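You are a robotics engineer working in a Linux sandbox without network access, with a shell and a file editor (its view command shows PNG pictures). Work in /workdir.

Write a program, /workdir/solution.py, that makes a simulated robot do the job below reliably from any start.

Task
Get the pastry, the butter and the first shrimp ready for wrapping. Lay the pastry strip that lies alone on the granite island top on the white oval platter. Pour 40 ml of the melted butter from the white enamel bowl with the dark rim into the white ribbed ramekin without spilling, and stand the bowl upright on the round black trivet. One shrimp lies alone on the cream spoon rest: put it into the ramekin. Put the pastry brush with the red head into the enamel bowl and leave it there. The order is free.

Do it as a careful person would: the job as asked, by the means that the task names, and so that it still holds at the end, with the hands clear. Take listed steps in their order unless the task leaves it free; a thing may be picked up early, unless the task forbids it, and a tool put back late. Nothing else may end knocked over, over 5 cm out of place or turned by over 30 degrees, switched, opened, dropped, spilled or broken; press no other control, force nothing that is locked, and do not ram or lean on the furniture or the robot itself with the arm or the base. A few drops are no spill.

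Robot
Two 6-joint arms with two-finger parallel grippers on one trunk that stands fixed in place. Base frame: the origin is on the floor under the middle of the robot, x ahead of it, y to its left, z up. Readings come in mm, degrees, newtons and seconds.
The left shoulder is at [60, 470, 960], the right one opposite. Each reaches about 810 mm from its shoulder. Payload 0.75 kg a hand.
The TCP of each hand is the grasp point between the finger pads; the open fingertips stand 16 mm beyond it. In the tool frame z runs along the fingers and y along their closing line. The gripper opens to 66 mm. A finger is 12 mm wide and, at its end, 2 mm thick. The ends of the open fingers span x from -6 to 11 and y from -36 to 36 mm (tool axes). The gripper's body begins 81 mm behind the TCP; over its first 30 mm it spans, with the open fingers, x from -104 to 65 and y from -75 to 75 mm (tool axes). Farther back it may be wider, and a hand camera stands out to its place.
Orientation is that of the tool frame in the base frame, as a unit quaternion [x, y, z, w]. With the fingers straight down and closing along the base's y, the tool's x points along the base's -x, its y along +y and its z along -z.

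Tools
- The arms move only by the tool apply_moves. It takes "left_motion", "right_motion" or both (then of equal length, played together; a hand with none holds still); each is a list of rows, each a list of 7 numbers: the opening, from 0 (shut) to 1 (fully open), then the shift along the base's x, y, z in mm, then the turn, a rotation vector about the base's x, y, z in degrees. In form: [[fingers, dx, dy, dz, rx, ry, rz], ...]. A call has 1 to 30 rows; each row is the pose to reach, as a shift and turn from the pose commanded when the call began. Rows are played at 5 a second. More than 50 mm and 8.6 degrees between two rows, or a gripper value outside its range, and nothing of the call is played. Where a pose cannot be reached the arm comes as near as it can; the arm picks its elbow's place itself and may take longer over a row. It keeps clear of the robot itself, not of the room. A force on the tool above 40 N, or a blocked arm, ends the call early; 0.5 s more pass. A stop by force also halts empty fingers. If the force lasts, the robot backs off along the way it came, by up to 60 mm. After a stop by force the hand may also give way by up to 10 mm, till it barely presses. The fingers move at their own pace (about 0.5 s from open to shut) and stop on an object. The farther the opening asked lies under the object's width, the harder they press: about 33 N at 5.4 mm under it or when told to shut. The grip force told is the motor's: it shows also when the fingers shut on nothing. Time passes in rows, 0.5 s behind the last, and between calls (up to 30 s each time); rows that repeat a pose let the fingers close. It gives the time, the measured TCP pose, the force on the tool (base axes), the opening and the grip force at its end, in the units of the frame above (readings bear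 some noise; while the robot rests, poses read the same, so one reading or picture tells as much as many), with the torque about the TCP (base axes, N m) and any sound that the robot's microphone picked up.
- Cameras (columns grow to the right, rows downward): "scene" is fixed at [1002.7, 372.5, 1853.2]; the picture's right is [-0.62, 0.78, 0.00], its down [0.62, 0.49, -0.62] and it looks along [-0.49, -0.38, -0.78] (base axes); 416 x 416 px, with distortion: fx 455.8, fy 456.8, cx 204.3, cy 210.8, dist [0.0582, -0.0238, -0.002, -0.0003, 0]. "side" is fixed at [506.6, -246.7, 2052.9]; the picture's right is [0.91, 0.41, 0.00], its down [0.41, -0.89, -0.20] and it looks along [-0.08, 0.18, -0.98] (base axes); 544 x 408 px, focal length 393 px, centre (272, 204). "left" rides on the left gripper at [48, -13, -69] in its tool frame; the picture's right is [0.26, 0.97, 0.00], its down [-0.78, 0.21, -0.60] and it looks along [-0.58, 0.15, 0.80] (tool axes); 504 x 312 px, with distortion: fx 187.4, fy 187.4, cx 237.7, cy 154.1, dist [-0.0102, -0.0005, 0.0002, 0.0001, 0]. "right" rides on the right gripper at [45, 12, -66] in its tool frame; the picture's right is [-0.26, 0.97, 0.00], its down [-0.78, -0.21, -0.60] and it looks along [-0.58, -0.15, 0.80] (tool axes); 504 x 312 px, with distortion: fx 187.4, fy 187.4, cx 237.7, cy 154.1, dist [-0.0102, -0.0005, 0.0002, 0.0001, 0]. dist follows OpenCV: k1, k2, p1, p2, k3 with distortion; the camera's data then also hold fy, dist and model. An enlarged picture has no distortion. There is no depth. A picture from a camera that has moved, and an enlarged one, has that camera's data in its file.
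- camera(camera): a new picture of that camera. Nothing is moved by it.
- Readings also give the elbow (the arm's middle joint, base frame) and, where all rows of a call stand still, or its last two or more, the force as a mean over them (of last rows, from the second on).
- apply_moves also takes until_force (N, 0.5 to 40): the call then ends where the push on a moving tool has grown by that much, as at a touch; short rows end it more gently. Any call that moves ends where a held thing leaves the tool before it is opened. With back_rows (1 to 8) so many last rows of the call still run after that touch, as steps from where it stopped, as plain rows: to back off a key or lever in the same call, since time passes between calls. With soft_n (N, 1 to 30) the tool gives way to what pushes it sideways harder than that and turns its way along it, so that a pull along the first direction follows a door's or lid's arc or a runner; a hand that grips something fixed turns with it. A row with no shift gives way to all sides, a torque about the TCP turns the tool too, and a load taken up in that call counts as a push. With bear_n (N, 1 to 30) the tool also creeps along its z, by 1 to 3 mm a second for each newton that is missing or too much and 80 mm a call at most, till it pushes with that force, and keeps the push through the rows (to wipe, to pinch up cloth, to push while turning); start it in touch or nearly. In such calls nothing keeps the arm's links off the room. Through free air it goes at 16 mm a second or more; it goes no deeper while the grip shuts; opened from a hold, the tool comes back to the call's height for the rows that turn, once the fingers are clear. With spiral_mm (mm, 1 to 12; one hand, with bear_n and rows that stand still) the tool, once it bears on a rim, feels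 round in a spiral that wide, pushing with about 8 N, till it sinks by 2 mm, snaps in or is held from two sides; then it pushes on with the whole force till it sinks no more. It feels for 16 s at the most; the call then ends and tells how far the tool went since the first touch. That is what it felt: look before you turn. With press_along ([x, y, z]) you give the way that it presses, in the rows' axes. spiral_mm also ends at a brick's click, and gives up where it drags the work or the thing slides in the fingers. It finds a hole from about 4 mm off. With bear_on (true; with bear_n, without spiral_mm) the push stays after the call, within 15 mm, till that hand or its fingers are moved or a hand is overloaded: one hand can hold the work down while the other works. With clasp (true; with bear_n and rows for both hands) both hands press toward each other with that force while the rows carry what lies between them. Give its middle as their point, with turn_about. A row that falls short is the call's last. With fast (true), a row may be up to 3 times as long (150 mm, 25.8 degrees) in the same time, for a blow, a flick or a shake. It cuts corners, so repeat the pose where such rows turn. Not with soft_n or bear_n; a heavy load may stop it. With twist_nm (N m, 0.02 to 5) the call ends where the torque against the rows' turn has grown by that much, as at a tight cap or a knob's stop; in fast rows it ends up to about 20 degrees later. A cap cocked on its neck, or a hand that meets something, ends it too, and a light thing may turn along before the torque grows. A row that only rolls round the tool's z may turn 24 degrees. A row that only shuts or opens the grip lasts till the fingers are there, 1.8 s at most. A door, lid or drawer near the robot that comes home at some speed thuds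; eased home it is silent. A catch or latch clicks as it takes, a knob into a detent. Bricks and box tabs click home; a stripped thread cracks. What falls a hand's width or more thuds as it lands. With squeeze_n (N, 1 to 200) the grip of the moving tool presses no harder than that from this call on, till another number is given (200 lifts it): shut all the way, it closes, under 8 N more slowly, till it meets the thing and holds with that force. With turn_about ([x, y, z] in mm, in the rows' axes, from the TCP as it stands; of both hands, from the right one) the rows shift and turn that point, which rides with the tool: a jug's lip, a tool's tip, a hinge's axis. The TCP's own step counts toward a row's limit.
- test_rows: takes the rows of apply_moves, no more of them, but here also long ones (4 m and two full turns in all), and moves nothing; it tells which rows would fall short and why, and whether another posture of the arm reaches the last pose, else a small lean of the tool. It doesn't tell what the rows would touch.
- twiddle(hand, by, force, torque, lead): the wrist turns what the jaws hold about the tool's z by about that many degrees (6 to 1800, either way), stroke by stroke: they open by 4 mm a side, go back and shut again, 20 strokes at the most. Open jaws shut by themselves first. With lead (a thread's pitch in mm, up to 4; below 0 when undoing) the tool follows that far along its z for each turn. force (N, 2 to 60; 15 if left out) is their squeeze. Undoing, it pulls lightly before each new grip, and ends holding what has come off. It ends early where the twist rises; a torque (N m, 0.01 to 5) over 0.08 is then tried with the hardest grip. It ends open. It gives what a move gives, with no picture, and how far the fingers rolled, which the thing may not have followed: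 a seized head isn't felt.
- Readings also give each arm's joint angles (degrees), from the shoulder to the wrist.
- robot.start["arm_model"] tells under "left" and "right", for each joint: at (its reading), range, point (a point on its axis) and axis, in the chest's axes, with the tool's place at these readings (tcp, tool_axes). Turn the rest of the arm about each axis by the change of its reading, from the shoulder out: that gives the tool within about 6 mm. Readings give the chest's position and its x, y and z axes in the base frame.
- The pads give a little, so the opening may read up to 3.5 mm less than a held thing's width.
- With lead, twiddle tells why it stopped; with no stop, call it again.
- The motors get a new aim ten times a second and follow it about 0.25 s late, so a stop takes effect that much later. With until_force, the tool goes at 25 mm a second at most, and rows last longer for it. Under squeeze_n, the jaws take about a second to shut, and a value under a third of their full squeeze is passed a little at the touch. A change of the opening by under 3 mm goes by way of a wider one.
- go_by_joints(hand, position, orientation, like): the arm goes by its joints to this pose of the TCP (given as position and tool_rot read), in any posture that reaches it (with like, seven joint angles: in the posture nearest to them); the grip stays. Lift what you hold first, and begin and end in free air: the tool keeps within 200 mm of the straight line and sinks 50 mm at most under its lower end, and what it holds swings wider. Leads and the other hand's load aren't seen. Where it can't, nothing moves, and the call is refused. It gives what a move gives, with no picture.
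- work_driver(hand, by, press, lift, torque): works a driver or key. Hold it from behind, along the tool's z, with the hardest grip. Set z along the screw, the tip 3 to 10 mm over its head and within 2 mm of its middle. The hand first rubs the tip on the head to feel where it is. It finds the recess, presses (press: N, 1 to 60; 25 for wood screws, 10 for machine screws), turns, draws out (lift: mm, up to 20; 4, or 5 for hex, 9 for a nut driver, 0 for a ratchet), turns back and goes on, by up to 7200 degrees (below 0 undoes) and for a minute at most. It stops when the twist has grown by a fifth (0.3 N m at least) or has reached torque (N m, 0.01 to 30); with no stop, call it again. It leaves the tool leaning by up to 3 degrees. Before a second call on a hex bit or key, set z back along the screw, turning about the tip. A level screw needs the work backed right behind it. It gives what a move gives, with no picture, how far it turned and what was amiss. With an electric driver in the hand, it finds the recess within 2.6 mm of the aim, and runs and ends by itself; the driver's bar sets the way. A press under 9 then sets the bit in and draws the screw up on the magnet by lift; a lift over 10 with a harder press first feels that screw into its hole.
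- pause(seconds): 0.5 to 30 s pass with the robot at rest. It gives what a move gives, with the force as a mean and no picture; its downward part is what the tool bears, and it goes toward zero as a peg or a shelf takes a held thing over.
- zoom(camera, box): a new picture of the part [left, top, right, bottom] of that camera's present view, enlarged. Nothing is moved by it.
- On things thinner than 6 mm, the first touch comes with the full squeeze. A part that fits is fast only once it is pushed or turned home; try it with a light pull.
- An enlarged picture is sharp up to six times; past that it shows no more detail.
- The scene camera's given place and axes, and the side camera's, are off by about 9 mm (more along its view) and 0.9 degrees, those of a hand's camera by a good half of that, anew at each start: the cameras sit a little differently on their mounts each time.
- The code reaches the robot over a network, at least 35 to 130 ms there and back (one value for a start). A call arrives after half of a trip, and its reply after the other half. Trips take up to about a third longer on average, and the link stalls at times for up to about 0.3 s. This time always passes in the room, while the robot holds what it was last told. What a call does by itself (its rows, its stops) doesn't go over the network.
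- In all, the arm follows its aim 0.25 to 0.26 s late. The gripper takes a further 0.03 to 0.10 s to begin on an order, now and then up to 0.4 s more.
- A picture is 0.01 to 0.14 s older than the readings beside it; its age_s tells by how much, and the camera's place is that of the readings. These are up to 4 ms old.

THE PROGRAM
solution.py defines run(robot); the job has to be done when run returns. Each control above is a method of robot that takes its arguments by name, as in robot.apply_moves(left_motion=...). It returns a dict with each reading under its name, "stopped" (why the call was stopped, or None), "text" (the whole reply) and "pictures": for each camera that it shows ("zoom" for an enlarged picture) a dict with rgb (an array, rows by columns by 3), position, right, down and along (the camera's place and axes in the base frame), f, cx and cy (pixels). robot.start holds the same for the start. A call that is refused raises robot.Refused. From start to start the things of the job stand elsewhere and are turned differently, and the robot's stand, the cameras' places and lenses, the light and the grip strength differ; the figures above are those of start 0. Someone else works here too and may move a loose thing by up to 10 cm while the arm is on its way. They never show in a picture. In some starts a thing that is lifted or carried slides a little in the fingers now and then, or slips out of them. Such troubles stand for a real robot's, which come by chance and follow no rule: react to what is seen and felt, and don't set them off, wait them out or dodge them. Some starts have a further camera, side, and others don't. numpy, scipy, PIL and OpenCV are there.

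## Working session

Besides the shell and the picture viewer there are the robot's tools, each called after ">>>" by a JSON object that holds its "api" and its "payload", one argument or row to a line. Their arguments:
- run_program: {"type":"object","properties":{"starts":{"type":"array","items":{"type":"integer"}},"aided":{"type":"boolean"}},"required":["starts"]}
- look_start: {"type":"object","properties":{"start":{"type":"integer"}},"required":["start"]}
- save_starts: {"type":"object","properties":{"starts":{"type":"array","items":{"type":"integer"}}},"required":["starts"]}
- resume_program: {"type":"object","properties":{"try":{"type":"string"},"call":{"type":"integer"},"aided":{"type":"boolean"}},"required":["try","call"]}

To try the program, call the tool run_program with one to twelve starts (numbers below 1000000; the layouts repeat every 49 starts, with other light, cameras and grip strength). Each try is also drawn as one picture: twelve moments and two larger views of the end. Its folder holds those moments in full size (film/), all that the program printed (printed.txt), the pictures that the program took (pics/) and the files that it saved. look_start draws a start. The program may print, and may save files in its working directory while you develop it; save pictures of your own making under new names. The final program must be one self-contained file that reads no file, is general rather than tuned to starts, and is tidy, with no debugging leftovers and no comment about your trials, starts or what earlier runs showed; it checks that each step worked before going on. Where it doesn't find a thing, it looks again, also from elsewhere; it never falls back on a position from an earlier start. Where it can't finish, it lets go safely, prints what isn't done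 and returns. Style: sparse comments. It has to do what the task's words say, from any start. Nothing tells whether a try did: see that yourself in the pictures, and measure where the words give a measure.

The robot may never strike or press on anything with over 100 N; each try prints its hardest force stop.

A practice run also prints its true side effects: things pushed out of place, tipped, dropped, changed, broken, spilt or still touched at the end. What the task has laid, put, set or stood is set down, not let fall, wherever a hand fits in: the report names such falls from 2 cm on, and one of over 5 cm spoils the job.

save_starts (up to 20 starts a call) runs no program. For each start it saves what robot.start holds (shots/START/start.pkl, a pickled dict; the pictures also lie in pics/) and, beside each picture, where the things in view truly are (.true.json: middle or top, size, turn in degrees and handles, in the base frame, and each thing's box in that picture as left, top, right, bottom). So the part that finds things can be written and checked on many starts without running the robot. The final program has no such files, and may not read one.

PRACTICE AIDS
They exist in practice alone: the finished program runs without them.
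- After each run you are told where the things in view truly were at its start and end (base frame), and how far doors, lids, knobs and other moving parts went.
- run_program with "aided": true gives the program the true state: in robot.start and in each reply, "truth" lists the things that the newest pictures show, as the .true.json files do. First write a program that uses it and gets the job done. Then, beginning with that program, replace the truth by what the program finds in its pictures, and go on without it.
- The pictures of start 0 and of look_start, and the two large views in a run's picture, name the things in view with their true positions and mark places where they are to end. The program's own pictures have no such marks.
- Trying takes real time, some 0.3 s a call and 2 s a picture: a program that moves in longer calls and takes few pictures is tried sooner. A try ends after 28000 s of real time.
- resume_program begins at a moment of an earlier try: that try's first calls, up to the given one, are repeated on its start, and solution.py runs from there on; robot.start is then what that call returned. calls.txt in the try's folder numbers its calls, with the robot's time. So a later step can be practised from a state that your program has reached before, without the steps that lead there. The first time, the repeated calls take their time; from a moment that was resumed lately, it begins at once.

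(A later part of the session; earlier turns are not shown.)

```bash
cd /workdir && ls src dev runs | head -120 && wc -l src/*.py && cat mk.sh
```

```text
dev:
a1.py
a10.py
a11.py
a12.py
a13.py
a14.py
a15.py
a16.py
a17.py
a18.py
a19.py
a2.py
a20.py
a21.py
a22.py
a23.py
a24.py
a25.py
a26.py
a27.py
a28.py
a29.py
a3.py
a30.py
a31.py
a4.py
a5.py
a6.py
a7.py
a8.py
a9.py
base.py
carve.py
carve2.py
common.py
dev.txt
dry.py
ds.py
e1.py
e2.py
e3.py
e30.py
ed.py
fake.py
jumps.py
lib.py
log.py
p1.py
p10.py
p2.py
p3.py
p4.py
p5.py
p6.py
p7.py
p8.py
p9.py
rep.py
t1.py
t10.py
t11.py
t12.py
t13.py
t14.py
t15.py
t16.py
t17.py
t18.py
t19.py
t2.py
t20.py
t21.py
t22.py
t23.py
t3.py
t4.py
t5.py
t6.py
t7.py
t8.py
t9.py
truthworld.py
v0.py
v1.py
v10.py
v2.py
v3.py
v4.py
v5.py
v6.py
v7.py
v8.py
v9.py
x1.py
x2.py
x3.py
x4.py
x5.py
x6.py
x7.py

runs:
004_start3
005_start1
006_start1
007_start3
007_start5
007_start8
008_start5
008_start8
009_start0
009_start5
009_start8
010_start0
010_start4
010_start5
010_start8
011_start100
011_start102
   89 src/a_head.py
   52 src/b_kin.py
  132 src/c_room.py
  235 src/d_view.py
  272 src/e_sight.py
  338 src/f_rig.py
  295 src/g_plan.py
  189 src/h_scene.py
  294 src/i_job.py
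 1896 total
#!/bin/sh
# mk.sh [extra files]: solution.py = src + extras
cat /workdir/src/[a-z]_*.py "$@" > /workdir/solution.py; python3 -m py_compile /workdir/solution.py
```

```bash
cd /workdir && cat src/i_job.py
```

```text
# ---------------------------------------------------------------- the job

BUTTER, ML_PER_DEGREE = 40.0, 5.5


class Job:
    def __init__(self, robot):
        self.rig = Rig(robot)
        self.scene, self.places = Scene(self.rig), self.rig.places
        self.volume = 0.0  # of the butter in the ramekin, as last measured
        self.tilt = 0.0  # the farthest that the bowl has been tipped
        self.home = None  # where the ramekin stood before it was moved aside
        self.taken_at = {}
        self.upset = False  # whether something has failed since the last look round

    # taking and putting

    def approach(self, arm, T):
        """Brings the hand to just over the pose T while the other hand's camera watches."""
        q, point = arm.joints(T), T[:3, 3]
        poses = arm.poses(raised(arm.hand, q, np.array([0.0, 70, 140])))
        self.scene.point_camera(plan_viewpoint(arm.other, point, self.places, [300, 380, 460], 55, None, poses))
        arm.travel(q)
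        self.scene.confirm(point)
        arm.move(raised(arm.hand, q, 25), 12)
        arm.settle(above(arm.hand, T, 25))
        self.scene.confirm(point)

    def descend(self, arm, T, beyond):
        """Goes down to the pose T and feels on for as much as beyond."""
        self.approach(arm, T)
        if arm.lower(T[2, 3] - beyond) > T[2, 3] + 10:
            raise Failed("something is in the hand's way")

    def take(self, name, plan, beyond=0.0):
        arm, grip = self.rig.arms[best([plan], f"take the {name}").hand], GRIPS[name]
        arm.set_fingers(grip.opening)
        self.descend(arm, plan.pose, beyond)
        for width in grip.stages:
            arm.set_fingers(width, grip.squeeze)
            if self.rig.reply[arm.hand + "_grasp_force"] > 1.5:
                break
        if not grip.least < arm.width < grip.most:
            raise Failed(f"the fingers missed the {name}")
        arm.load, arm.held, self.taken_at[name] = name, np.linalg.inv(arm.tool) @ plan.place, arm.tool
        self.places.pop(name, None)
        return arm

    def release(self, arm, width):
        if arm.load in SHAPES:
            self.places[arm.load] = arm.tool @ arm.held
        arm.load = None
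        arm.set_fingers(width)
        arm.lift(45)

    def put(self, arm, plan, width, beyond):
        self.descend(arm, best([plan], f"put the {arm.load} down").pose, beyond)
        self.release(arm, width)

    def regard(self, arm):
        """Finds out how the load now sits in the fingers."""
        outline = OUTLINES[arm.load]
        views = self.rig.views(carry(arm.tool @ arm.held, outline.points).mean(0), outline.radius + 30)
        others = [view for view in views if view.name != arm.hand]
        T = outline.refine(others, arm.tool, SLIPS[arm.load], (12, 8, 5, 3, 2), arm.held)
        support, seen = outline.support(views, T)
        if seen > 0.5 and support > 0.55 * seen:
            arm.held = np.linalg.inv(arm.tool) @ T

    # the pastry

    def pastry_laid(self):
        if self.scene.holder("strip"):
            return False
        points, platter = self.scene.inspect_strip(), self.scene.inspect("platter")
        local = carry(np.linalg.inv(platter), points)
        return np.mean(np.hypot(local[:, 0], local[:, 1] / PLATTER_OVAL) < PLATTER_LENGTH - 3) > 0.97

    def take_strip(self):
        plan = plan_strip_grasp(self.scene.strip, self.places)
        arm = self.take("strip", plan, HOVER + 7)
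        self.scene.strip, arm.held = None, np.linalg.inv(plan.pose) @ plan.place
        arm.lift(STRIP_SAG + 40)
        return arm

    def lay_pastry(self):
        arm = self.scene.holder("strip") or self.take_strip()
        plan = best([plan_drape(arm.hand, arm.held, self.places)], "lay the pastry")
        arm.travel(arm.joints(plan.place[0]))
        self.scene.confirm(self.places["platter"][:3, 3])
        for T in plan.place:
            arm.glide(T)
        arm.lower(plan.pose[2, 3])
        self.release(arm, 40)

    # the butter

    def butter_poured(self):
        return self.volume > BUTTER - 3

    def take_bowl(self):
        for name in ("trivet", "ramekin", "bowl"):
            self.scene.inspect(name)
        arm = self.take("bowl", plan_bowl_grasp(self.places))
        arm.lift(CARRY_HEIGHT - TOP, 5)
        return arm

    def measure(self, viewer):
        ramekin = self.places["ramekin"]
        view = self.rig.look(viewer.hand, ramekin[:3, 3] + 25 * UP, 66)
        if not view or not self.scene.stays("ramekin", [view]):
            raise Failed("the ramekin has moved")
        ramekin = OUTLINES["ramekin"].refine([view.apart_from(self.rig.loads())], ramekin, [2, 2, 0, 0, 0, 0])
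        self.volume = butter_volume(view, ramekin)

    def pour_butter(self):
        arm = self.scene.holder("bowl") or self.take_bowl()
        ramekin = self.scene.inspect("ramekin")
        self.regard(arm)
        score, yaw, way = plan_pour(arm.hand, arm.held, self.places)
        if not np.isfinite(score):
            raise Failed("there is no room or reach to pour")

        def tipped(tilt):
            return pouring(ramekin, yaw, way, np.array(tilt, float)) @ np.linalg.inv(arm.held)

        arm.travel(arm.joints(tipped(25)))
        azimuth = np.sign(way) * np.clip(abs(way) - 25, 105, 130)
        self.scene.point_camera(best([plan_viewpoint(arm.other, ramekin[:3, 3] + 25 * UP, self.places, [210, 250], 42,
                                                     azimuth, tipped([25, 45, 62]))], "watch the butter"))
        self.regard(arm)
        arm.glide(tipped(30), 5)
        self.regard(arm)
        self.tilt = max(self.tilt - 5, 32)
        try:
            self.measure(arm.other)
            while not self.butter_poured():
                self.tilt += np.clip((BUTTER - self.volume - 8) / ML_PER_DEGREE / 3, 0.4, 2)
                if self.tilt > 95:
                    raise Failed("the bowl is empty")
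                arm.glide(tipped(self.tilt), 4)
                self.rig.wait(0.7)
                self.measure(arm.other)
                if self.volume > BUTTER - 4:
                    arm.follow([arm.joints(tipped(self.tilt - 8))])
                    self.rig.wait(1.5)
                    self.measure(arm.other)
        finally:
            if arm.load:
                arm.glide(tipped(25), 6)

    def bowl_stands(self):
        if self.scene.holder("bowl"):
            return False
        bowl = self.scene.inspect("bowl")
        return "trivet" in self.places and np.linalg.norm(bowl[:2, 3] - self.places["trivet"][:2, 3]) < 30

    def stand_bowl(self):
        arm = self.scene.holder("bowl") or self.take_bowl()
        self.scene.inspect("trivet")
        self.regard(arm)
        plan = plan_bowl_stand(arm.hand, arm.held, bearing((arm.tool @ arm.held)[:3, 0]), self.places)
        self.put(arm, plan, GRIPS["bowl"].opening, 8)
        self.places["bowl"] = plan.place

    # the shrimp

    def shrimp_in(self):
        if "shrimp" not in self.taken_at or self.scene.holder("shrimp"):
            return False
        self.places.pop("shrimp", None)
        ramekin, views = self.scene.look_into("ramekin")
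        return any(shows_shrimp(view, ramekin) for view in views if view.name in HANDS)

    def move_ramekin(self, target):
        start = self.places["ramekin"]
        arm = self.take("ramekin", plan_ramekin_move(target, self.places))
        there = shifted(arm.tool, target - start[:3, 3])
        try:
            arm.lift(RAMEKIN_LIFT, 4)
            arm.glide(above(arm.hand, there, RAMEKIN_LIFT), 6)
        finally:
            if arm.load:
                arm.lower(there[2, 3] - 6)
                self.release(arm, GRIPS["ramekin"].opening)
                self.places["ramekin"] = pose([*self.places["ramekin"][:2, 3], TOP])

    def take_shrimp(self):
        for name in ("ramekin", "rest", "shrimp"):
            self.scene.inspect(name)
        here, target = self.places["ramekin"][:3, 3], plan_room_for_shrimp(shrimp_grasps(self.places), self.places)
        if (target != here).any():
            self.home = here if self.home is None else self.home
            self.move_ramekin(target)
            for name in ("ramekin", "rest", "shrimp"):
                self.scene.inspect(name)
        return self.take("shrimp", plan_shrimp_grasp(shrimp_grasps(self.places), self.places))

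    def put_shrimp(self):
        arm = self.scene.holder("shrimp") or self.take_shrimp()
        self.put(arm, plan_shrimp_put(arm.hand, arm.held, self.places), 24, 12)

    def ramekin_back(self):
        return self.home is None or np.linalg.norm(self.scene.inspect("ramekin")[:3, 3] - self.home) < RAMEKIN_PLAY

    def return_ramekin(self):
        self.move_ramekin(self.home)

    # the brush

    def brush_in(self):
        if "brush" not in self.taken_at or self.scene.holder("brush"):
            return False
        bowl, views = self.scene.look_into("bowl")
        return any(shows_brush(view, bowl) for view in views)

    def put_brush(self):
        arm = self.scene.holder("brush")
        if not arm:
            for name in ("bowl", "brush"):
                self.scene.inspect(name)
            arm = self.take("brush", plan_brush_grasp(self.places), HOVER + 7)
            arm.lift(CARRY_HEIGHT - TOP)
        self.regard(arm)
        self.put(arm, plan_brush_put(arm.hand, arm.held, self.places), 34, 0)
        self.scene.stowed.add("brush")

    # trying again and giving up

    def recover(self):
        for arm in self.rig.arms.values():
            if not arm.load and arm.opening < 0.1:
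                arm.set_fingers(30)
            arm.follow(arm.route(arm.q))
        for arm in self.rig.arms.values():
            if not arm.load:
                arm.park()
                arm.jump(PARK * MIRROR[arm.hand])
        self.scene.update(set(self.places))
        self.upset = False

    def complete(self, done, act):
        """Tries a step till it is seen to be done; gives what went wrong if it never is."""
        trouble = "it does not stay in place"
        for tries_left in range(6, -1, -1):
            try:
                if self.upset:
                    self.recover()
                if done():
                    return None
                if tries_left:
                    act()
            except Failed as failure:
                trouble, self.upset = str(failure), True
        return trouble

    def let_go(self, *kept):
        """Sets down what the hands hold, if possible where it came from."""
        for arm in self.rig.arms.values():
            if arm.load and arm.load not in kept:
                back, width = self.taken_at[arm.load], GRIPS[arm.load].opening
                for action in (lambda: arm.travel(arm.joints(back)), lambda: arm.lower(TOP),
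                               lambda: self.release(arm, width)):
                    with contextlib.suppress(Failed):
                        action()

    def run(self):
        steps = {"lay the pastry on the platter": (self.pastry_laid, self.lay_pastry),
                 "pour the butter": (self.butter_poured, self.pour_butter),
                 "stand the bowl on the trivet": (self.bowl_stands, self.stand_bowl),
                 "put the shrimp into the ramekin": (self.shrimp_in, self.put_shrimp),
                 "stand the ramekin back": (self.ramekin_back, self.return_ramekin),
                 "put the brush into the bowl": (self.brush_in, self.put_brush)}
        for _ in range(3):
            with contextlib.suppress(Failed):
                self.scene.survey()
                break
        else:
            print("Not done: the whole job (the top cannot be surveyed).")
            return
        for step, (done, act) in steps.items():
            trouble = self.complete(done, act)
            if trouble:
                print(f"Not done: {step} ({trouble}).")
                self.let_go(*["bowl"] * (act == self.pour_butter))
        for arm in 2 * list(self.rig.arms.values()):
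            with contextlib.suppress(Failed):
                arm.park()


def run(robot):
    Job(robot).run()
```

```bash
cd /workdir && cat src/a_head.py src/h_scene.py
```

```text
"""Lays the pastry on the platter, pours the butter, puts shrimp and brush in their places.

Units are mm and degrees, in the base frame. Poses are 4 x 4 matrices.
"""
import collections
import contextlib
import copy
import itertools

import cv2
import numpy as np
from scipy.optimize import least_squares
from scipy.spatial import cKDTree
from scipy.spatial.transform import Rotation

HANDS = ("left", "right")
TOP = 914.0  # height of the island top
MIDDLE = np.array([500.0, -70.0, TOP])  # of the part of it that the arms reach
UP = np.array([0.0, 0.0, 1.0])


class Failed(Exception):
    """A step that cannot be completed."""


def unit(v):
    return v / np.linalg.norm(v, axis=-1, keepdims=True)


def heading(angle):
    a = np.radians(angle)
    return np.stack([np.cos(a), np.sin(a), 0 * a], -1)


def bearing(v):
    return np.degrees(np.arctan2(v[..., 1], v[..., 0]))


def wrap(angle):
    return (angle + 180) % 360 - 180


def spin(axis, angle):
    """Rotation matrices about a base axis, for any array of angles."""
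    a = np.radians(np.asarray(angle, float))
    i, j = (axis + 1) % 3, (axis + 2) % 3
    R = np.zeros(a.shape + (3, 3))
    R[..., axis, axis] = 1
    R[..., i, i] = R[..., j, j] = np.cos(a)
    R[..., j, i], R[..., i, j] = np.sin(a), -np.sin(a)
    return R


def turn(vector):
    return Rotation.from_rotvec(vector, degrees=True).as_matrix()


def turn_between(R0, R1):
    return Rotation.from_matrix(R1 @ np.swapaxes(R0, -1, -2)).as_rotvec(degrees=True)


def pose(p, R=np.eye(3)):
    p = np.asarray(p, float)
    T = np.zeros(np.broadcast_shapes(p.shape[:-1], R.shape[:-2]) + (4, 4))
    T[..., :3, :3], T[..., :3, 3], T[..., 3, 3] = R, p, 1
    return T


def nudge(x):
    return pose(x[:3], turn(x[3:]))


def shifted(T, v):
    return pose(v) @ T


def carry(T, points):
    return points @ np.swapaxes(T[..., :3, :3], -1, -2) + T[..., None, :3, 3]


def blend(T0, T1, steps):
    s = np.asarray(steps, float)[:, None]
    return pose(T0[:3, 3] + s * (T1[:3, 3] - T0[:3, 3]),
                turn(s * turn_between(T0[:3, :3], T1[:3, :3])) @ T0[:3, :3])


def attitude(azimuth, lean, roll=0.0):
    """Fingers leaning from straight down toward the azimuth, then rolled about themselves."""
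    return spin(2, azimuth) @ spin(1, 180 - np.asarray(lean, float)) @ spin(2, roll)


# ---------------------------------------------------------------- keeping track of the things

THINGS = ("bowl", "ramekin", "rest", "platter", "trivet", "brush", "shrimp")
TALLER = {"trivet": THINGS[:4], "brush": THINGS[:5], "shrimp": THINGS[:2]}  # what may hide a flat thing
SURE = {"trivet": 0.45, "rest": 0.55, "shrimp": 0.55}  # the least support that is believed, where it is not 0.6
REGION = pose(MIDDLE), (320, 540)


class Scene:
    """Finds the things and checks that they stay where they were found."""

    def __init__(self, rig):
        self.rig, self.places = rig, rig.places
        self.strip = None  # the points that the pastry covers while it lies on the top
        self.stone = {}  # the granite's tints in each camera
        self.stowed = set()  # the things that lie in a vessel

    def survey(self):
        rig = self.rig
        for arm in rig.arms.values():
            arm.jump(PARK * MIRROR[arm.hand])
        fixed, shots = {name: rig.tiles(name) for name in rig.fixed}, []
        for shift in (0, -8, 4):
            shots += rig.sweep(STATIONS + [shift, 0, 0, 0, 0, 2 * shift])
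            if min(rig.calibration.fit(fixed, shots).values()) >= 5:
                break
        else:
            raise Failed("the cameras cannot be calibrated")
        granite = Grid((380, -600), (640, 560), 6).at(TOP)
        for name in rig.first:
            views = fixed.get(name) or [shot for shot in shots if shot.name == name]
            self.stone[name] = np.nanmedian(tint_map(views, granite), (0, 1))
        rig.sweep([PARK])
        for name in rig.fixed:
            board = find_board(rig.snap(name), self.stone[name])
            if board is not None:
                self.places["board"] = board
        self.update(THINGS, shots)

    def overview(self):
        return [tile for name in self.rig.fixed for tile in self.rig.tiles(name)] + [self.rig.snap(h) for h in HANDS]

    def roam(self):
        spots = Grid((400, -450), (601, 451), 200).at(TOP).reshape(-1, 3)
        return [view for spot in spots for view in self.look_at(spot, 260, 300)]

    def look_at(self, point, radius, distance=220):
        """Pictures of a point from every camera, after the best placed free hand has gone near it."""
        plans = []
        for arm in self.rig.arms.values():
            if not arm.load:
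                others = None if arm.other.load else arm.other.poses(PARK * MIRROR[arm.other.hand])[None]
                plans.append(plan_viewpoint(arm, point, self.places, distance * np.array([1, 1.3, 1.7]), 72, None, others))
        self.point_camera(best(plans))
        return self.rig.views(point, radius)

    def point_camera(self, plan):
        if plan.pose is not None:
            arm = self.rig.arms[plan.hand]
            arm.travel(arm.joints(plan.pose))
            arm.opening = 1.0
            arm.move(arm.joints(plan.pose), 25)

    def prepared(self, name, views):
        views = [view.apart_from({**only(self.places, *TALLER.get(name, ())), **self.rig.loads()}) for view in views]
        if name == "shrimp" and "rest" in self.places:
            return [without_glare(view, self.places["rest"]) for view in views]
        return views

    def grounds(self, name):
        """The planes on which a thing may lie, each with how far it extends."""
        places = self.places
        trivet = [(places["trivet"] @ pose([0, 0, TRIVET_HEIGHT]), (80, 80))] if "trivet" in places else []
        if name != "shrimp":
            return [REGION] + (trivet if name in ("bowl", "brush") else [])
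        if "rest" not in places:
            return []
        near = pose([*self.rig.lost.get(name, places["rest"])[:2, 3], TOP])
        level = [(near, (130, 130)), *trivet]
        level += [(places["platter"] @ pose([0, 0, PLATTER_FLOOR]), (110, 75))] if "platter" in places else []
        planes = [(places["rest"] @ DISH_SEAT @ pose([0, 0, -3.5]), (20, 20))]
        planes += [(T @ pose(7 * UP), reach) for T, reach in level]
        return [(T @ pose(np.zeros(3), spin(0, flip)), reach) for T, reach in planes for flip in (0, 180)]

    def search(self, name, views):
        """Poses at which the thing may be, with their support, the likeliest first."""
        views, found = self.prepared(name, views), []
        for plane, reach in self.grounds(name):
            found += OUTLINES[name].find(views, plane, reach)
            if max(support for _, support, _ in found) > 0.72:
                break
        return sorted(((T, support) for T, support, _ in found if support > 0.3), key=lambda found: -found[1])

    def stays(self, name, views):
        """False if the pictures show that the thing is not where it was."""
        views, place, outline = self.prepared(name, views), self.places[name], OUTLINES[name]
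        support, seen = outline.support(views, place)
        if name in self.stowed or seen < 0.35 or support > 0.42 * seen:
            return True
        T = outline.refine(views, place)
        return outline.support(views, T)[0] > 0.33 * seen and outline.shift(place, T) < 5

    def update(self, expected, more_views=()):
        """Looks over the top and searches for whatever is not where it was."""
        views = self.overview() + list(more_views)
        names = [name for name in THINGS[:-1] if not self.holder(name)]
        self.places.pop("shrimp", None)
        for name in names:
            if not (name in self.places and self.stays(name, views)):
                self.places.pop(name, None)
                for T, support in self.search(name, views)[:1]:
                    if support > 0.8 * SURE.get(name, 0.6):
                        self.places[name] = T
        for name in names:
            if name in expected and name not in self.places:
                with contextlib.suppress(Failed):
                    self.inspect(name)

    def holder(self, name):
        return next((arm for arm in self.rig.arms.values() if arm.load == name), None)

    def guesses(self, name):
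        if name in self.places:
            yield self.places[name]
        for look in (self.overview, self.roam):
            yield from (T for T, _ in self.search(name, look())[:3])

    def inspect(self, name):
        """Finds a thing's exact pose from close by."""
        outline = OUTLINES[name]
        self.stowed.discard(name)
        for guess in self.guesses(name):
            views = self.prepared(name, self.look_at(guess[:3, 3] + 15 * UP, outline.radius + 35))
            T, support, seen = outline.find(views, guess, (16, 16))[0]
            if seen > 0.5 and support > SURE.get(name, 0.6) * seen:
                self.places[name] = T
                return T
        self.places.pop(name, None)
        raise Failed(f"the {name} cannot be found")

    def look_into(self, name):
        """A vessel's pose and pictures of it from above."""
        vessel = self.inspect(name)
        return vessel, self.rig.views(vessel[:3, 3] + 30 * UP, OUTLINES[name].radius + 25)

    def pastry(self, views, points):
        others = only(self.places, "bowl", "ramekin", "rest", "brush", "board")
        return pastry_in([view.apart_from(others) for view in views], points, self.stone)

    def strip_in(self, views, plane, reach):
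        """The points of the largest patch of pastry, if it is large enough to be the strip."""
        points = Grid(plane[:2, 3] - reach, plane[:2, 3] + reach, 2.0).at(TOP)
        points[..., 2] = ground(points, self.places) + 4
        patch = largest_patch(self.pastry(views, points)[0], 6)
        return points[patch] if 4 * patch.sum() > 2000 else None

    def inspect_strip(self):
        for look in (list, self.overview, self.roam):
            rough = self.strip if look is list else self.strip_in(look(), *REGION)
            if rough is not None:
                self.strip = self.strip_in(self.look_at(rough.mean(0), 170, 260), pose(rough.mean(0)), 170)
                if self.strip is not None:
                    return self.strip
        raise Failed("the pastry cannot be found")

    def strip_stays(self, views):
        pastry, shown = self.pastry(views, Grid(self.strip.min(0), self.strip.max(0) + 1, 2.0).at(self.strip[:, 2].mean()))
        cells = tuple(np.round((self.strip - self.strip.min(0))[:, :2] / 2).astype(int).T)
        return shown[cells].mean() < 0.3 or pastry[cells].sum() > 0.6 * shown[cells].sum()

    def strip_clings(self, arm):
        """Whether all cameras agree that there is pastry at the height of the lifted fingertips."""
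        tip = carry(arm.tool, FINGERTIPS[None])[0]
        points = Grid(tip[:2] - 50, tip[:2] + 50, 2.0).at(tip[2] - 10)
        pastry, shown = np.sum([self.pastry([view], points) for view in self.rig.views(tip, 110)], 0)
        return ((pastry == shown) & (shown > 1)).sum() > 25

    def confirm(self, point):
        """Raises Failed if something near a point has been moved."""
        views = self.rig.views(point, 190)
        for name in THINGS:
            if name in self.places and np.linalg.norm(self.places[name][:2, 3] - point[:2]) < 110 + OUTLINES[name].radius:
                if not self.stays(name, views):
                    raise Failed(f"the {name} has moved")
        if self.strip is not None and np.linalg.norm(self.strip - point, axis=1).min() < 40:
            if not self.strip_stays(views):
                raise Failed("the pastry has moved")
```

```bash
cd /workdir && cat src/f_rig.py
```

```text
# ---------------------------------------------------------------- motion

FULL_OPENING = 66.0
PARK = np.array([-20.0, -15, 90, 0, 100, 0])
STATIONS = np.array([[2, 1, 77, 0, 102, 0], [-1, 4, 85, 24, 83, -2], [20, 17, 60, 0, 87, 110], [21, 25, 56, 0, 54, 150],
                     [16, 17, 66, -26, 81, 60], [24, -5, 90, 0, 90, -70], [36, 20, 54, 0, 96, -20]], float)
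CARRY_HEIGHT = TOP + 61  # of a carried thing's lowest point
SLACK = np.array([0.09, 0.13, 0.13, 0.25, 0.2, 0.3])  # a joint does not turn back for less
STRETCHED = 50.0  # with the elbow straighter than this, the joints' friction can read as a blow
TOUCH = 0.4  # the shoulder trails its aim by more only when the hand rests on something

# least and most: the opening with the thing held; stages: openings to close to in turn, till the fingers press
Grip = collections.namedtuple("Grip", "opening squeeze least most stages", defaults=[(0,)])
GRIPS = {"strip": Grip(60, 200, -1, 14, (3, 1.3, 0)), "bowl": Grip(44, 200, 1.5, 10), "ramekin": Grip(30, 200, 1.2, 10),
         "shrimp": Grip(30, 5, 3, 26), "brush": Grip(44, 200, 8, 26)}


class Rig:
    """The robot with its two arms and its cameras."""

    def __init__(self, robot):
        self.robot, self.reply = robot, robot.start
        self.places = {}  # the poses of the things that stand on the top
        self.lost = {}  # where things have left the hand
        self.first = {name: View(picture, name) for name, picture in robot.start["pictures"].items()}
        self.fixed = [name for name in self.first if name not in HANDS]
        self.calibration = Calibration(self.fixed)
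        self.arms = {hand: Arm(self, hand) for hand in HANDS}

    @property
    def safe(self):
        """The height above which empty hands travel."""
        return max([TOP + 125] + [carry(T, SHAPES[name].skin)[:, 2].max() + 30 for name, T in self.places.items()])

    def call(self, control, **arguments):
        try:
            return getattr(self.robot, control)(**arguments)
        except self.robot.Refused as refusal:
            raise Failed(str(refusal)) from None

    def order(self, control, goals, **arguments):
        """A call that takes time and brings arms to new aims; gives why it was stopped, if it was."""
        self.reply = self.call(control, **arguments)
        for arm, q in goals.items():
            arm.aim, arm.commanded = q, forward(arm.hand, q)
        for arm in self.arms.values() if self.reply["stopped"] else ():
            arm.aim, arm.commanded = arm.q, arm.told
        return self.reply["stopped"]

    def act(self, control, goals, **arguments):
        """Gives False if the call was cut short for the loss of a load that is in fact still held."""
        stop = self.order(control, goals, **arguments)
        for arm in self.arms.values() if stop else ():
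            arm.resume()
        for arm in self.arms.values():
            if arm.load and arm.width < GRIPS[arm.load].least:
                name, arm.load = arm.load, None
                self.lost[name] = arm.tool
                raise Failed(f"the {name} has slipped")
        if stop and "held thing" not in stop:
            raise Failed(stop)
        return not stop

    def wait(self, seconds):
        self.act("pause", {}, seconds=seconds)

    def play(self, aims, **options):
        """Plays one row for each set of commanded joint angles; gives whether all were played."""
        count = max(len(q) for q in aims.values())
        for first in range(0, count, 30):
            index = np.arange(first, min(first + 30, count))
            rows = {arm: q[np.minimum(index, len(q) - 1)] for arm, q in aims.items()}
            if not self.act("apply_moves", {arm: q[-1] for arm, q in rows.items()},
                            **{arm.hand + "_motion": arm.motion(q) for arm, q in rows.items()}, **options):
                return False
        return True

    def sweep(self, stations):
        """Pictures of the hands' cameras from poses that both arms take as mirror images."""
        shots = []
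        for q in stations:
            goals = {arm: q * MIRROR[hand] for hand, arm in self.arms.items()}
            self.play({arm: np.r_[arm.between(arm.aim, goal), [goal]] for arm, goal in goals.items()})
            shots += [self.snap(hand) for hand in HANDS]
        return shots

    def placed(self, view):
        """Gives a view its true pose and marks what the arms hide in it."""
        view.q = self.arms[view.name].q if view.name in HANDS else None
        view.T, view.hidden = self.calibration.camera_pose(view), np.zeros_like(view.hidden)
        for arm in self.arms.values():
            view.hide(arm.hand, arm.tool, arm.width)
        return view

    def loads(self):
        return {arm.load: arm.tool @ arm.held for arm in self.arms.values() if arm.load in SHAPES}

    def snap(self, name, box=None):
        if box is None:
            return self.placed(View(self.call("camera", camera=name)["pictures"][name], name))
        return self.placed(View(self.call("zoom", camera=name, box=[int(v) for v in box])["pictures"]["zoom"], name))

    def look(self, name, point, radius):
        """An enlarged picture of the surroundings of a point, if that camera sees some of them."""
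        view = copy.copy(self.first[name])
        if name in HANDS:
            view.told = self.arms[name].told @ self.arms[name].mount
        u, size = self.placed(view).project(point), view.pixel_size(point)
        around = point + np.array([ring(share * radius, 0, 12) for share in (0.3, 0.7)])
        if size * view.f[0] < 60 or view.sample(around)[1].mean() < 0.2:
            return None
        half = max(radius / size, 20)
        return self.snap(name, [*np.maximum(u - half, 0), *np.minimum(u + half, view.size)])

    def views(self, point, radius):
        return [view for view in (self.look(name, point, radius) for name in self.first) if view]

    def tiles(self, name):
        """Enlarged pictures of a fixed camera that together cover the arms' part of the top."""
        view = self.first[name]
        u = view.project(Grid((250, -660), (781, 521), 20).at(TOP).reshape(-1, 3))
        u = u[((u > 0) & (u < view.size)).all(1)]
        zoom = np.clip(view.pixel_size(MIDDLE) / 1.3, 1, 6)
        counts = np.ceil(np.ptp(u, axis=0) / view.size * zoom).astype(int)
        size = np.ptp(u, axis=0) / counts
        corners = [u.min(0) + size * cell for cell in np.ndindex(*counts)]
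        return [self.snap(name, [*np.maximum(low - 2, 0), *np.minimum(low + size + 2, view.size)])
                for low in corners if ((u >= low) & (u <= low + size)).all(1).sum() >= 15]


class Arm:
    """One arm. Its soft joints trail their aim, by an amount that depends on the way they turn."""

    def __init__(self, rig, hand):
        self.rig, self.hand = rig, hand
        self.opening, self.squeeze = 1.0, 200
        self.load, self.held = None, None  # the name of what it holds, and its pose in the tool frame
        self.aim, self.commanded = self.q, self.told
        self.mount = np.linalg.inv(self.told) @ rig.first[hand].told
        self.way, self.bias = np.zeros(6, int), np.zeros((2, 6))

    @property
    def other(self):
        return self.rig.arms[HANDS[self.hand == "left"]]

    @property
    def q(self):
        return np.delete(self.rig.reply[self.hand + "_joint angles"], 2) * MIRROR[self.hand]

    @property
    def told(self):
        reply = self.rig.reply
        return pose(reply[self.hand + "_position"], Rotation.from_quat(reply[self.hand + "_tool_rot"]).as_matrix())

    @property
    def tool(self):
        return self.rig.calibration.correction(self.hand, self.q) @ self.told

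    @property
    def width(self):
        return self.rig.reply[self.hand + "_gripper_width"]

    def joints(self, T):
        return inverse(self.hand, T) - self.rig.calibration.zero[self.hand]

    def poses(self, q):
        return forward(self.hand, q + self.rig.calibration.zero[self.hand])

    def lag(self, q):
        """Aim less reading, for joints that turn down (first row) and up (second row)."""
        reach = np.hypot(*(skeleton(self.hand, q)[1] - SHOULDER[self.hand])[:2])
        return self.bias + [[-0.15, 0.3 - 0.0061 * reach, -0.9, -0.3, -0.45, -0.3], [0.15, -0.55, 0.1, 0.3, 0.1, 0.3]]

    def motion(self, aims):
        T, T0 = forward(self.hand, aims), self.commanded
        return np.c_[np.full(len(T), self.opening), T[:, :3, 3] - T0[:3, 3],
                     turn_between(T0[:3, :3], T[:, :3, :3])].tolist()

    def jump(self, q):
        T = forward(self.hand, q)
        self.rig.order("go_by_joints", {self: q}, hand=self.hand, position=T[:3, 3].tolist(),
                       orientation=Rotation.from_matrix(T[:3, :3]).as_quat().tolist(),
                       like=np.insert(q * MIRROR[self.hand], 2, 0).tolist())

    def resume(self):
        """Gives the arm a known aim again, at the place where it stands."""
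        with contextlib.suppress(Failed):
            self.jump(self.q + self.lag(self.q)[0])
        self.way = np.zeros(6, int)

    def between(self, q0, q1, step=45.0):
        """Rows along the straight line in joint space, none longer than step."""
        for count in itertools.count(1):
            q = np.linspace(q0, q1, count + 1)
            T = forward(self.hand, q)
            if (np.linalg.norm(np.diff(T[:, :3, 3], axis=0), axis=1).max() < step and
                    np.linalg.norm(turn_between(T[:-1, :3, :3], T[1:, :3, :3]), axis=1).max() < min(8.2, step / 3)):
                return q[1:]

    def in_turn(self, path):
        """Where a stretched arm's shoulder and elbow would turn against each other, the lifting one goes first."""
        line = np.r_[[self.q], path]
        opposed = (np.diff(line[:, 1]) * np.diff(line[:, 2]) < 0) & (np.minimum(line[:-1, 2], line[1:, 2]) < STRETCHED)
        if not opposed.any():
            return path
        first, last = np.flatnonzero(opposed)[[0, -1]] + [0, 1]
        corners = line[[first, last]]
        R = forward(self.hand, corners)[:, :3, :3]
        corners[:, 1:3] = line[first:last + 1, 1:3].min(0)
        corners = inverse(self.hand, pose(skeleton(self.hand, corners)[1] + WRIST * R[..., 2], R))
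        stops = [line[first], *np.clip(corners, JOINT_LOW, JOINT_HIGH), line[last]]
        legs = [self.between(a, b, 12 if self.load else 30) for a, b in zip(stops, stops[1:])]
        return np.concatenate([path[:first], *legs, path[last:]])

    def aims(self, path, hold):
        """The aims that make the readings follow a path of joint angles."""
        at, aims = self.q, [self.aim]
        for q in self.in_turn(np.array(path)):
            moves = abs(q - at) > np.where((q > at) == self.way, 0.06, SLACK)
            way = np.where(moves, q > at, self.way).astype(int)
            if q[2] < STRETCHED and moves[1:3].any():
                way[1:3], moves[1:3] = way[1 + (abs(q - at) * moves)[1:3].argmax()], True
                q[1:3] = (np.maximum if way[1] else np.minimum)(q, at)[1:3]
            lag = self.lag(q)[way, range(6)]
            if (way != self.way)[:3].any() and abs(q - at).max() < 4:
                aims.extend(self.between(aims[-1], np.where(moves, at + lag, aims[-1])))
            aims.extend(self.between(aims[-1], np.where(moves, q + lag, aims[-1])))
            at, self.way = np.where(moves, q, at), way
        return np.array(aims[1:] + aims[-1:] * hold)

    def send(self, aims):
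        aims, way = np.array(aims), self.way
        for _ in range(20):
            if self.rig.play({self: aims}, squeeze_n=self.squeeze):
                return
            reached = abs(aims - self.aim).max(1).argmin()
            aims, self.way = np.r_[self.between(self.aim, aims[reached], 12), aims[reached:]], way
        raise Failed("the move is cut short again and again")

    def follow(self, path, hold=2):
        """Plays a path of joint angles and learns from the lag at its end."""
        aims = self.aims(path, hold)
        moved = abs(aims - self.aim).max(0) > 0
        self.send(aims)
        error = self.aim - self.q - self.lag(self.q)[self.way, range(6)]
        if abs(error).max() > 4.5:
            self.resume()
            raise Failed("the arm has not followed its aim")
        self.bias[self.way, range(6)] += 0.7 * np.clip(error, -1.5, 1.5) * moved

    def settle(self, T, tolerance=1.3):
        for _ in range(3):
            if gap(self.tool, T) > tolerance:
                self.follow([self.joints(T)], hold=1)

    def trace(self, poses, rows=10):
        """Follows a list of tool poses, taking readings every few rows."""
        self.make_way(poses)
        path = self.joints(poses)
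        for part in np.array_split(path, -(-len(path) // rows)):
            self.follow(part)

    def glide(self, T, step=8.0):
        """A straight move of the tool."""
        angle = np.linalg.norm(turn_between(self.tool[:3, :3], T[:3, :3]))
        count = int(max(np.linalg.norm(T[:3, 3] - self.tool[:3, 3]), 3 * angle) / step) + 1
        self.trace(blend(self.tool, T, np.arange(1, count + 1) / count))

    def move(self, q, step=35.0):
        self.follow(self.between(self.q, q, step))

    def lift(self, height, step=12.0):
        self.make_way(self.poses(raised(self.hand, self.q, np.array([height]))))
        self.move(raised(self.hand, self.q, height), step)

    def lower(self, z):
        """Lets the shoulder down till the TCP is at height z or the hand meets something; gives the height reached."""
        self.follow([raised(self.hand, self.q, -4.0)], hold=1)
        while self.tool[2, 3] > z + 0.8 and self.aim[1] - self.q[1] < TOUCH:
            step = np.clip((self.tool[2, 3] - z) / 3, 2, 5)
            self.send([raised(self.hand, self.aim, -step)] * 2)
        at_ease = self.aim.copy()
        at_ease[1] = self.q[1] + self.lag(self.q)[:, 1].mean()
        self.send(self.between(self.aim, at_ease))
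        return self.tool[2, 3]

    def burden(self):
        """Points of the load, in the tool frame."""
        return carry(self.held, SHAPES[self.load].skin) if self.load in SHAPES else np.zeros((1, 3))

    def lowest(self, q):
        """The height of the lowest part of the hand or its load."""
        balls = np.r_[BODY[self.hand], [(0, y, 16, 10) for y in (-33, 33)], np.pad(self.burden(), ((0, 0), (0, 1)))]
        height = (carry(self.poses(q), balls[:, :3])[..., 2] - balls[:, 3]).min(-1)
        return height - STRIP_SAG * (self.load == "strip")

    def route(self, goal):
        """A path to above the joint angles goal; a load is kept as low as the things on the way allow."""
        line = np.r_[[self.q], self.between(self.q, goal, 12 if self.load else 35)]
        for floor in np.arange(CARRY_HEIGHT, self.rig.safe + 12, 10) if self.load else [self.rig.safe]:
            path = raised(self.hand, line, np.maximum(floor - self.lowest(line), 0))
            T = self.poses(path)
            if (spare(self.hand, T, self.width, self.rig.places).min() > 17 and
                    clearance(carry(T, self.burden()), self.rig.places).min() > 24):
                break
        return np.r_[self.between(self.q, path[0], 8 if self.load else 20), path[1:]]

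    def travel(self, goal):
        """Goes to above the joint angles goal."""
        self.make_way(self.poses(np.r_[self.route(goal), [goal]]))
        self.follow(self.route(goal))

    def make_way(self, poses):
        """Withdraws whichever hand is free if these poses come near the other arm."""
        if self.other.gap_to(poses).min() < 25:
            (self if self.other.load else self.other).park()

    def park(self):
        self.follow(self.route(PARK * MIRROR[self.hand]))

    def hull(self, T):
        return np.concatenate([arm_balls(self.hand, T)[0][:, ::2], T[:, None, :3, 3], carry(T, self.burden()[::5])], 1)

    def gap_to(self, T, own=None):
        """The distance of the other arm, at each of the tool poses T, from this one (or from its poses own)."""
        mine = self.hull(self.tool[None] if own is None else own)
        return cKDTree(mine.reshape(-1, 3)).query(self.other.hull(T))[0].min(1) - 75

    def set_fingers(self, width, squeeze=200):
        self.opening, self.squeeze = width / FULL_OPENING, squeeze
        self.send([self.aim] * 3)


def gap(T0, T1):
    """How far two poses lie apart; a degree counts as 1.5 mm."""
    return np.hypot(np.linalg.norm(T0[:3, 3] - T1[:3, 3]), 1.5 * np.linalg.norm(turn_between(T0[:3, :3], T1[:3, :3])))
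```

```bash
cd /workdir && cat dev/log.py
```

```text
# ======== development logging
import pickle, time, functools, sys, traceback
np.set_printoptions(linewidth=220, suppress=True, precision=1)
LOG = {'calls': [], 'views': [], 'events': [], 'n': 0, 't': 0.0, 'depth': 0, 'truth': {}}
def _strip(r):
    r = dict(r); r['pictures'] = {k: {a: b for a, b in p.items() if a != 'rgb'} for k, p in r.get('pictures', {}).items()}
    return r
DEV = open('dev.txt', 'w')
def say(*a): print(f"[{LOG['n']:3d} {LOG['t']:5.1f}]", '  ' * LOG['depth'], *a, flush=True, file=DEV)
class Recorder:
    def __init__(s, robot): s._r = robot; s.start = robot.start; s.Refused = robot.Refused; LOG['start'] = _strip(robot.start)
    def __getattr__(s, name):
        def call(**kw):
            LOG['n'] += 1
            try: r = getattr(s._r, name)(**kw)
            except s.Refused as e:
                LOG['calls'].append((name, kw, str(e))); say('REFUSED', name, e); raise
            LOG['calls'].append((name, kw, _strip(r))); LOG['t'] = r.get('t', LOG['t'])
            for t in r.get('truth', []): LOG['truth'][t['name']] = t
            if r.get('stopped'): say('STOPPED', r['stopped'], {h: (r[h + '_ft_force'], r[h + '_joint angles']) for h in HANDS})
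            for l in r['text'].split('\n'):
                if any(w in l for w in ('short', 'sound', 'heard', 'thud', 'slip', 'slid', 'itself')): say('TEXT', l)
            return r
        return call
def _fmt(o):
    if isinstance(o, Plan): return f"Plan({o.score:.1f} {o.hand} {_fmt(o.pose)} | {_fmt(o.place)})"
    if isinstance(o, Arm): return o.hand
    if isinstance(o, np.ndarray):
        if o.shape == (4, 4): return f"<{o[:3, 3]} x{bearing(o[:3, 0]):.0f} z{np.degrees(np.arccos(np.clip(o[2, 2], -1, 1))):.0f}/{bearing(o[:3, 2]):.0f}>"
        return str(o) if o.size <= 6 else f"pts{len(o)}@{o.reshape(-1, o.shape[-1]).mean(0)}"
    if isinstance(o, (float, np.floating)): return f"{o:.2f}"
    if isinstance(o, (list, tuple)):
        if o and isinstance(o[0], View): return 'views:' + ','.join(v.name[:2] for v in o)
        return '(' + ', '.join(_fmt(x) for x in o[:4]) + ')'
    if isinstance(o, dict): return '{..}'
    if isinstance(o, (Job, Scene, Rig, Calibration)): return ''
    return str(o)[:60]
def trace_fn(owner, name, enter=False, extra=None):
    f = owner[name] if isinstance(owner, dict) else getattr(owner, name)
    @functools.wraps(f)
    def g(*a, **k):
        head = f"{name}({' '.join(filter(None, (_fmt(x) for x in a)))})"
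        if enter: say('>', head); LOG['depth'] += 1
        t0 = time.process_time()
        try: r = f(*a, **k)
        except Failed as e:
            if not hasattr(e, 'said'): say('FAILED in', name, e); LOG.setdefault('fails', []).append(f"{LOG['n']} {name}: {str(e)[:50]}")
            e.said = 1; raise
        finally: LOG['depth'] -= enter
        if not enter or r is not None or extra: say(head if not enter else '< ' + name, '->', _fmt(r), extra(r, *a) if extra else '', f'{time.process_time() - t0:.0f}s' if time.process_time() - t0 > 3 else '')
        return r
    if isinstance(owner, dict): owner[name] = g
    else: setattr(owner, name, g)
_support = Outline.support
def _sup(s, views, T):
    r = _support(s, views, T); LOG['sup'] = (T, r); return r
Outline.support = _sup
_find = Outline.find
def _fnd(s, views, g, reach):
    r = _find(s, views, g, reach); LOG['found'] = r; return r
Outline.find = _fnd
_snap = Rig.snap
def _sn(s, name, box=None):
    v = _snap(s, name, box); v.n = LOG['n']
    LOG['views'].append(dict(n=v.n, name=name, tools={h: (a.tool, a.width, a.load, a.held) for h, a in s.arms.items()}, places=dict(s.places), T=v.T, q=v.q)); return v
Rig.snap = _sn
NAMES = {'bowl': 'white enamel bowl', 'brush': 'pastry brush', 'shrimp': 'peeled shrimp', 'strip': 'kataifi pastry strip', 'platter': 'serving platter', 'ramekin': 'ramekin', 'trivet': 'trivet'}
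def _tr(name):
    t = LOG['truth'].get(NAMES.get(name)); return f"TRUE {t['centre']} {t.get('yaw', '')} {t.get('tilt', '')}" if t else ''
def _state(arm): return f"{_fmt(arm.tool)} w{arm.width} q{np.round(arm.q)} e{arm.aim - arm.q} F{arm.rig.reply[arm.hand + '_ft_force']}"
def instrument(G):
    for n in ('take', 'put', 'lay_pastry', 'pour_butter', 'stand_bowl', 'put_shrimp', 'put_brush', 'move_ramekin', 'recover'): trace_fn(Job, n, True)
    for n in ('pastry_laid', 'bowl_stands', 'shrimp_in', 'brush_in', 'ramekin_back'): trace_fn(Job, n)
    trace_fn(Job, 'approach', extra=lambda r, s, arm, T: f"err {arm.tool[:3, 3] - above(arm.hand, T, 25)[:3, 3]} {_state(arm)}")
    trace_fn(Job, 'regard', extra=lambda r, s, arm: f"{_fmt(LOG['sup'])} now {_fmt(arm.tool @ arm.held)} held {_fmt(arm.held)} {_tr(arm.load)}")
    trace_fn(Job, 'measure', extra=lambda r, s, v: f"{LOG.update(ml=round(float(s.volume), 1)) or s.volume:.1f} ml tilt {_fmt(v.other.tool @ v.other.held)} {_tr('bowl')}")
    trace_fn(Scene, 'inspect', extra=lambda r, s, n: f"{_fmt(LOG['found'][0][1:])} {_tr(n)}")
    trace_fn(Scene, 'stays', extra=lambda r, s, n, v: f"{_fmt(LOG['sup'][1])} shift {OUTLINES[n].shift(LOG['sup'][0], s.places[n]):.1f}")
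    for n in ('search', 'inspect_strip', 'strip_stays', 'point_camera'): trace_fn(Scene, n)
    trace_fn(Calibration, 'fit', extra=lambda r, *a: str(r))
    trace_fn(Arm, 'lower', extra=lambda r, arm, z: _state(arm))
    trace_fn(Arm, 'set_fingers', extra=lambda r, arm, *a: _state(arm))
    for n in ('plan_room_for_shrimp', 'plan_drape_', 'find_board'):
        if n in G: trace_fn(G, n)
instrument(globals())
_run = run
def run(robot):
    try: _run(Recorder(robot))
    except Exception: traceback.print_exc(file=sys.stdout); raise
    finally:
        say('END'); print('t', LOG['t'], 'calls', LOG['n'], 'fails', LOG.get('fails', []), 'ml', LOG.get('ml')); pickle.dump({k: LOG[k] for k in ('start', 'calls', 'views')}, open('log.pkl', 'wb'))
```

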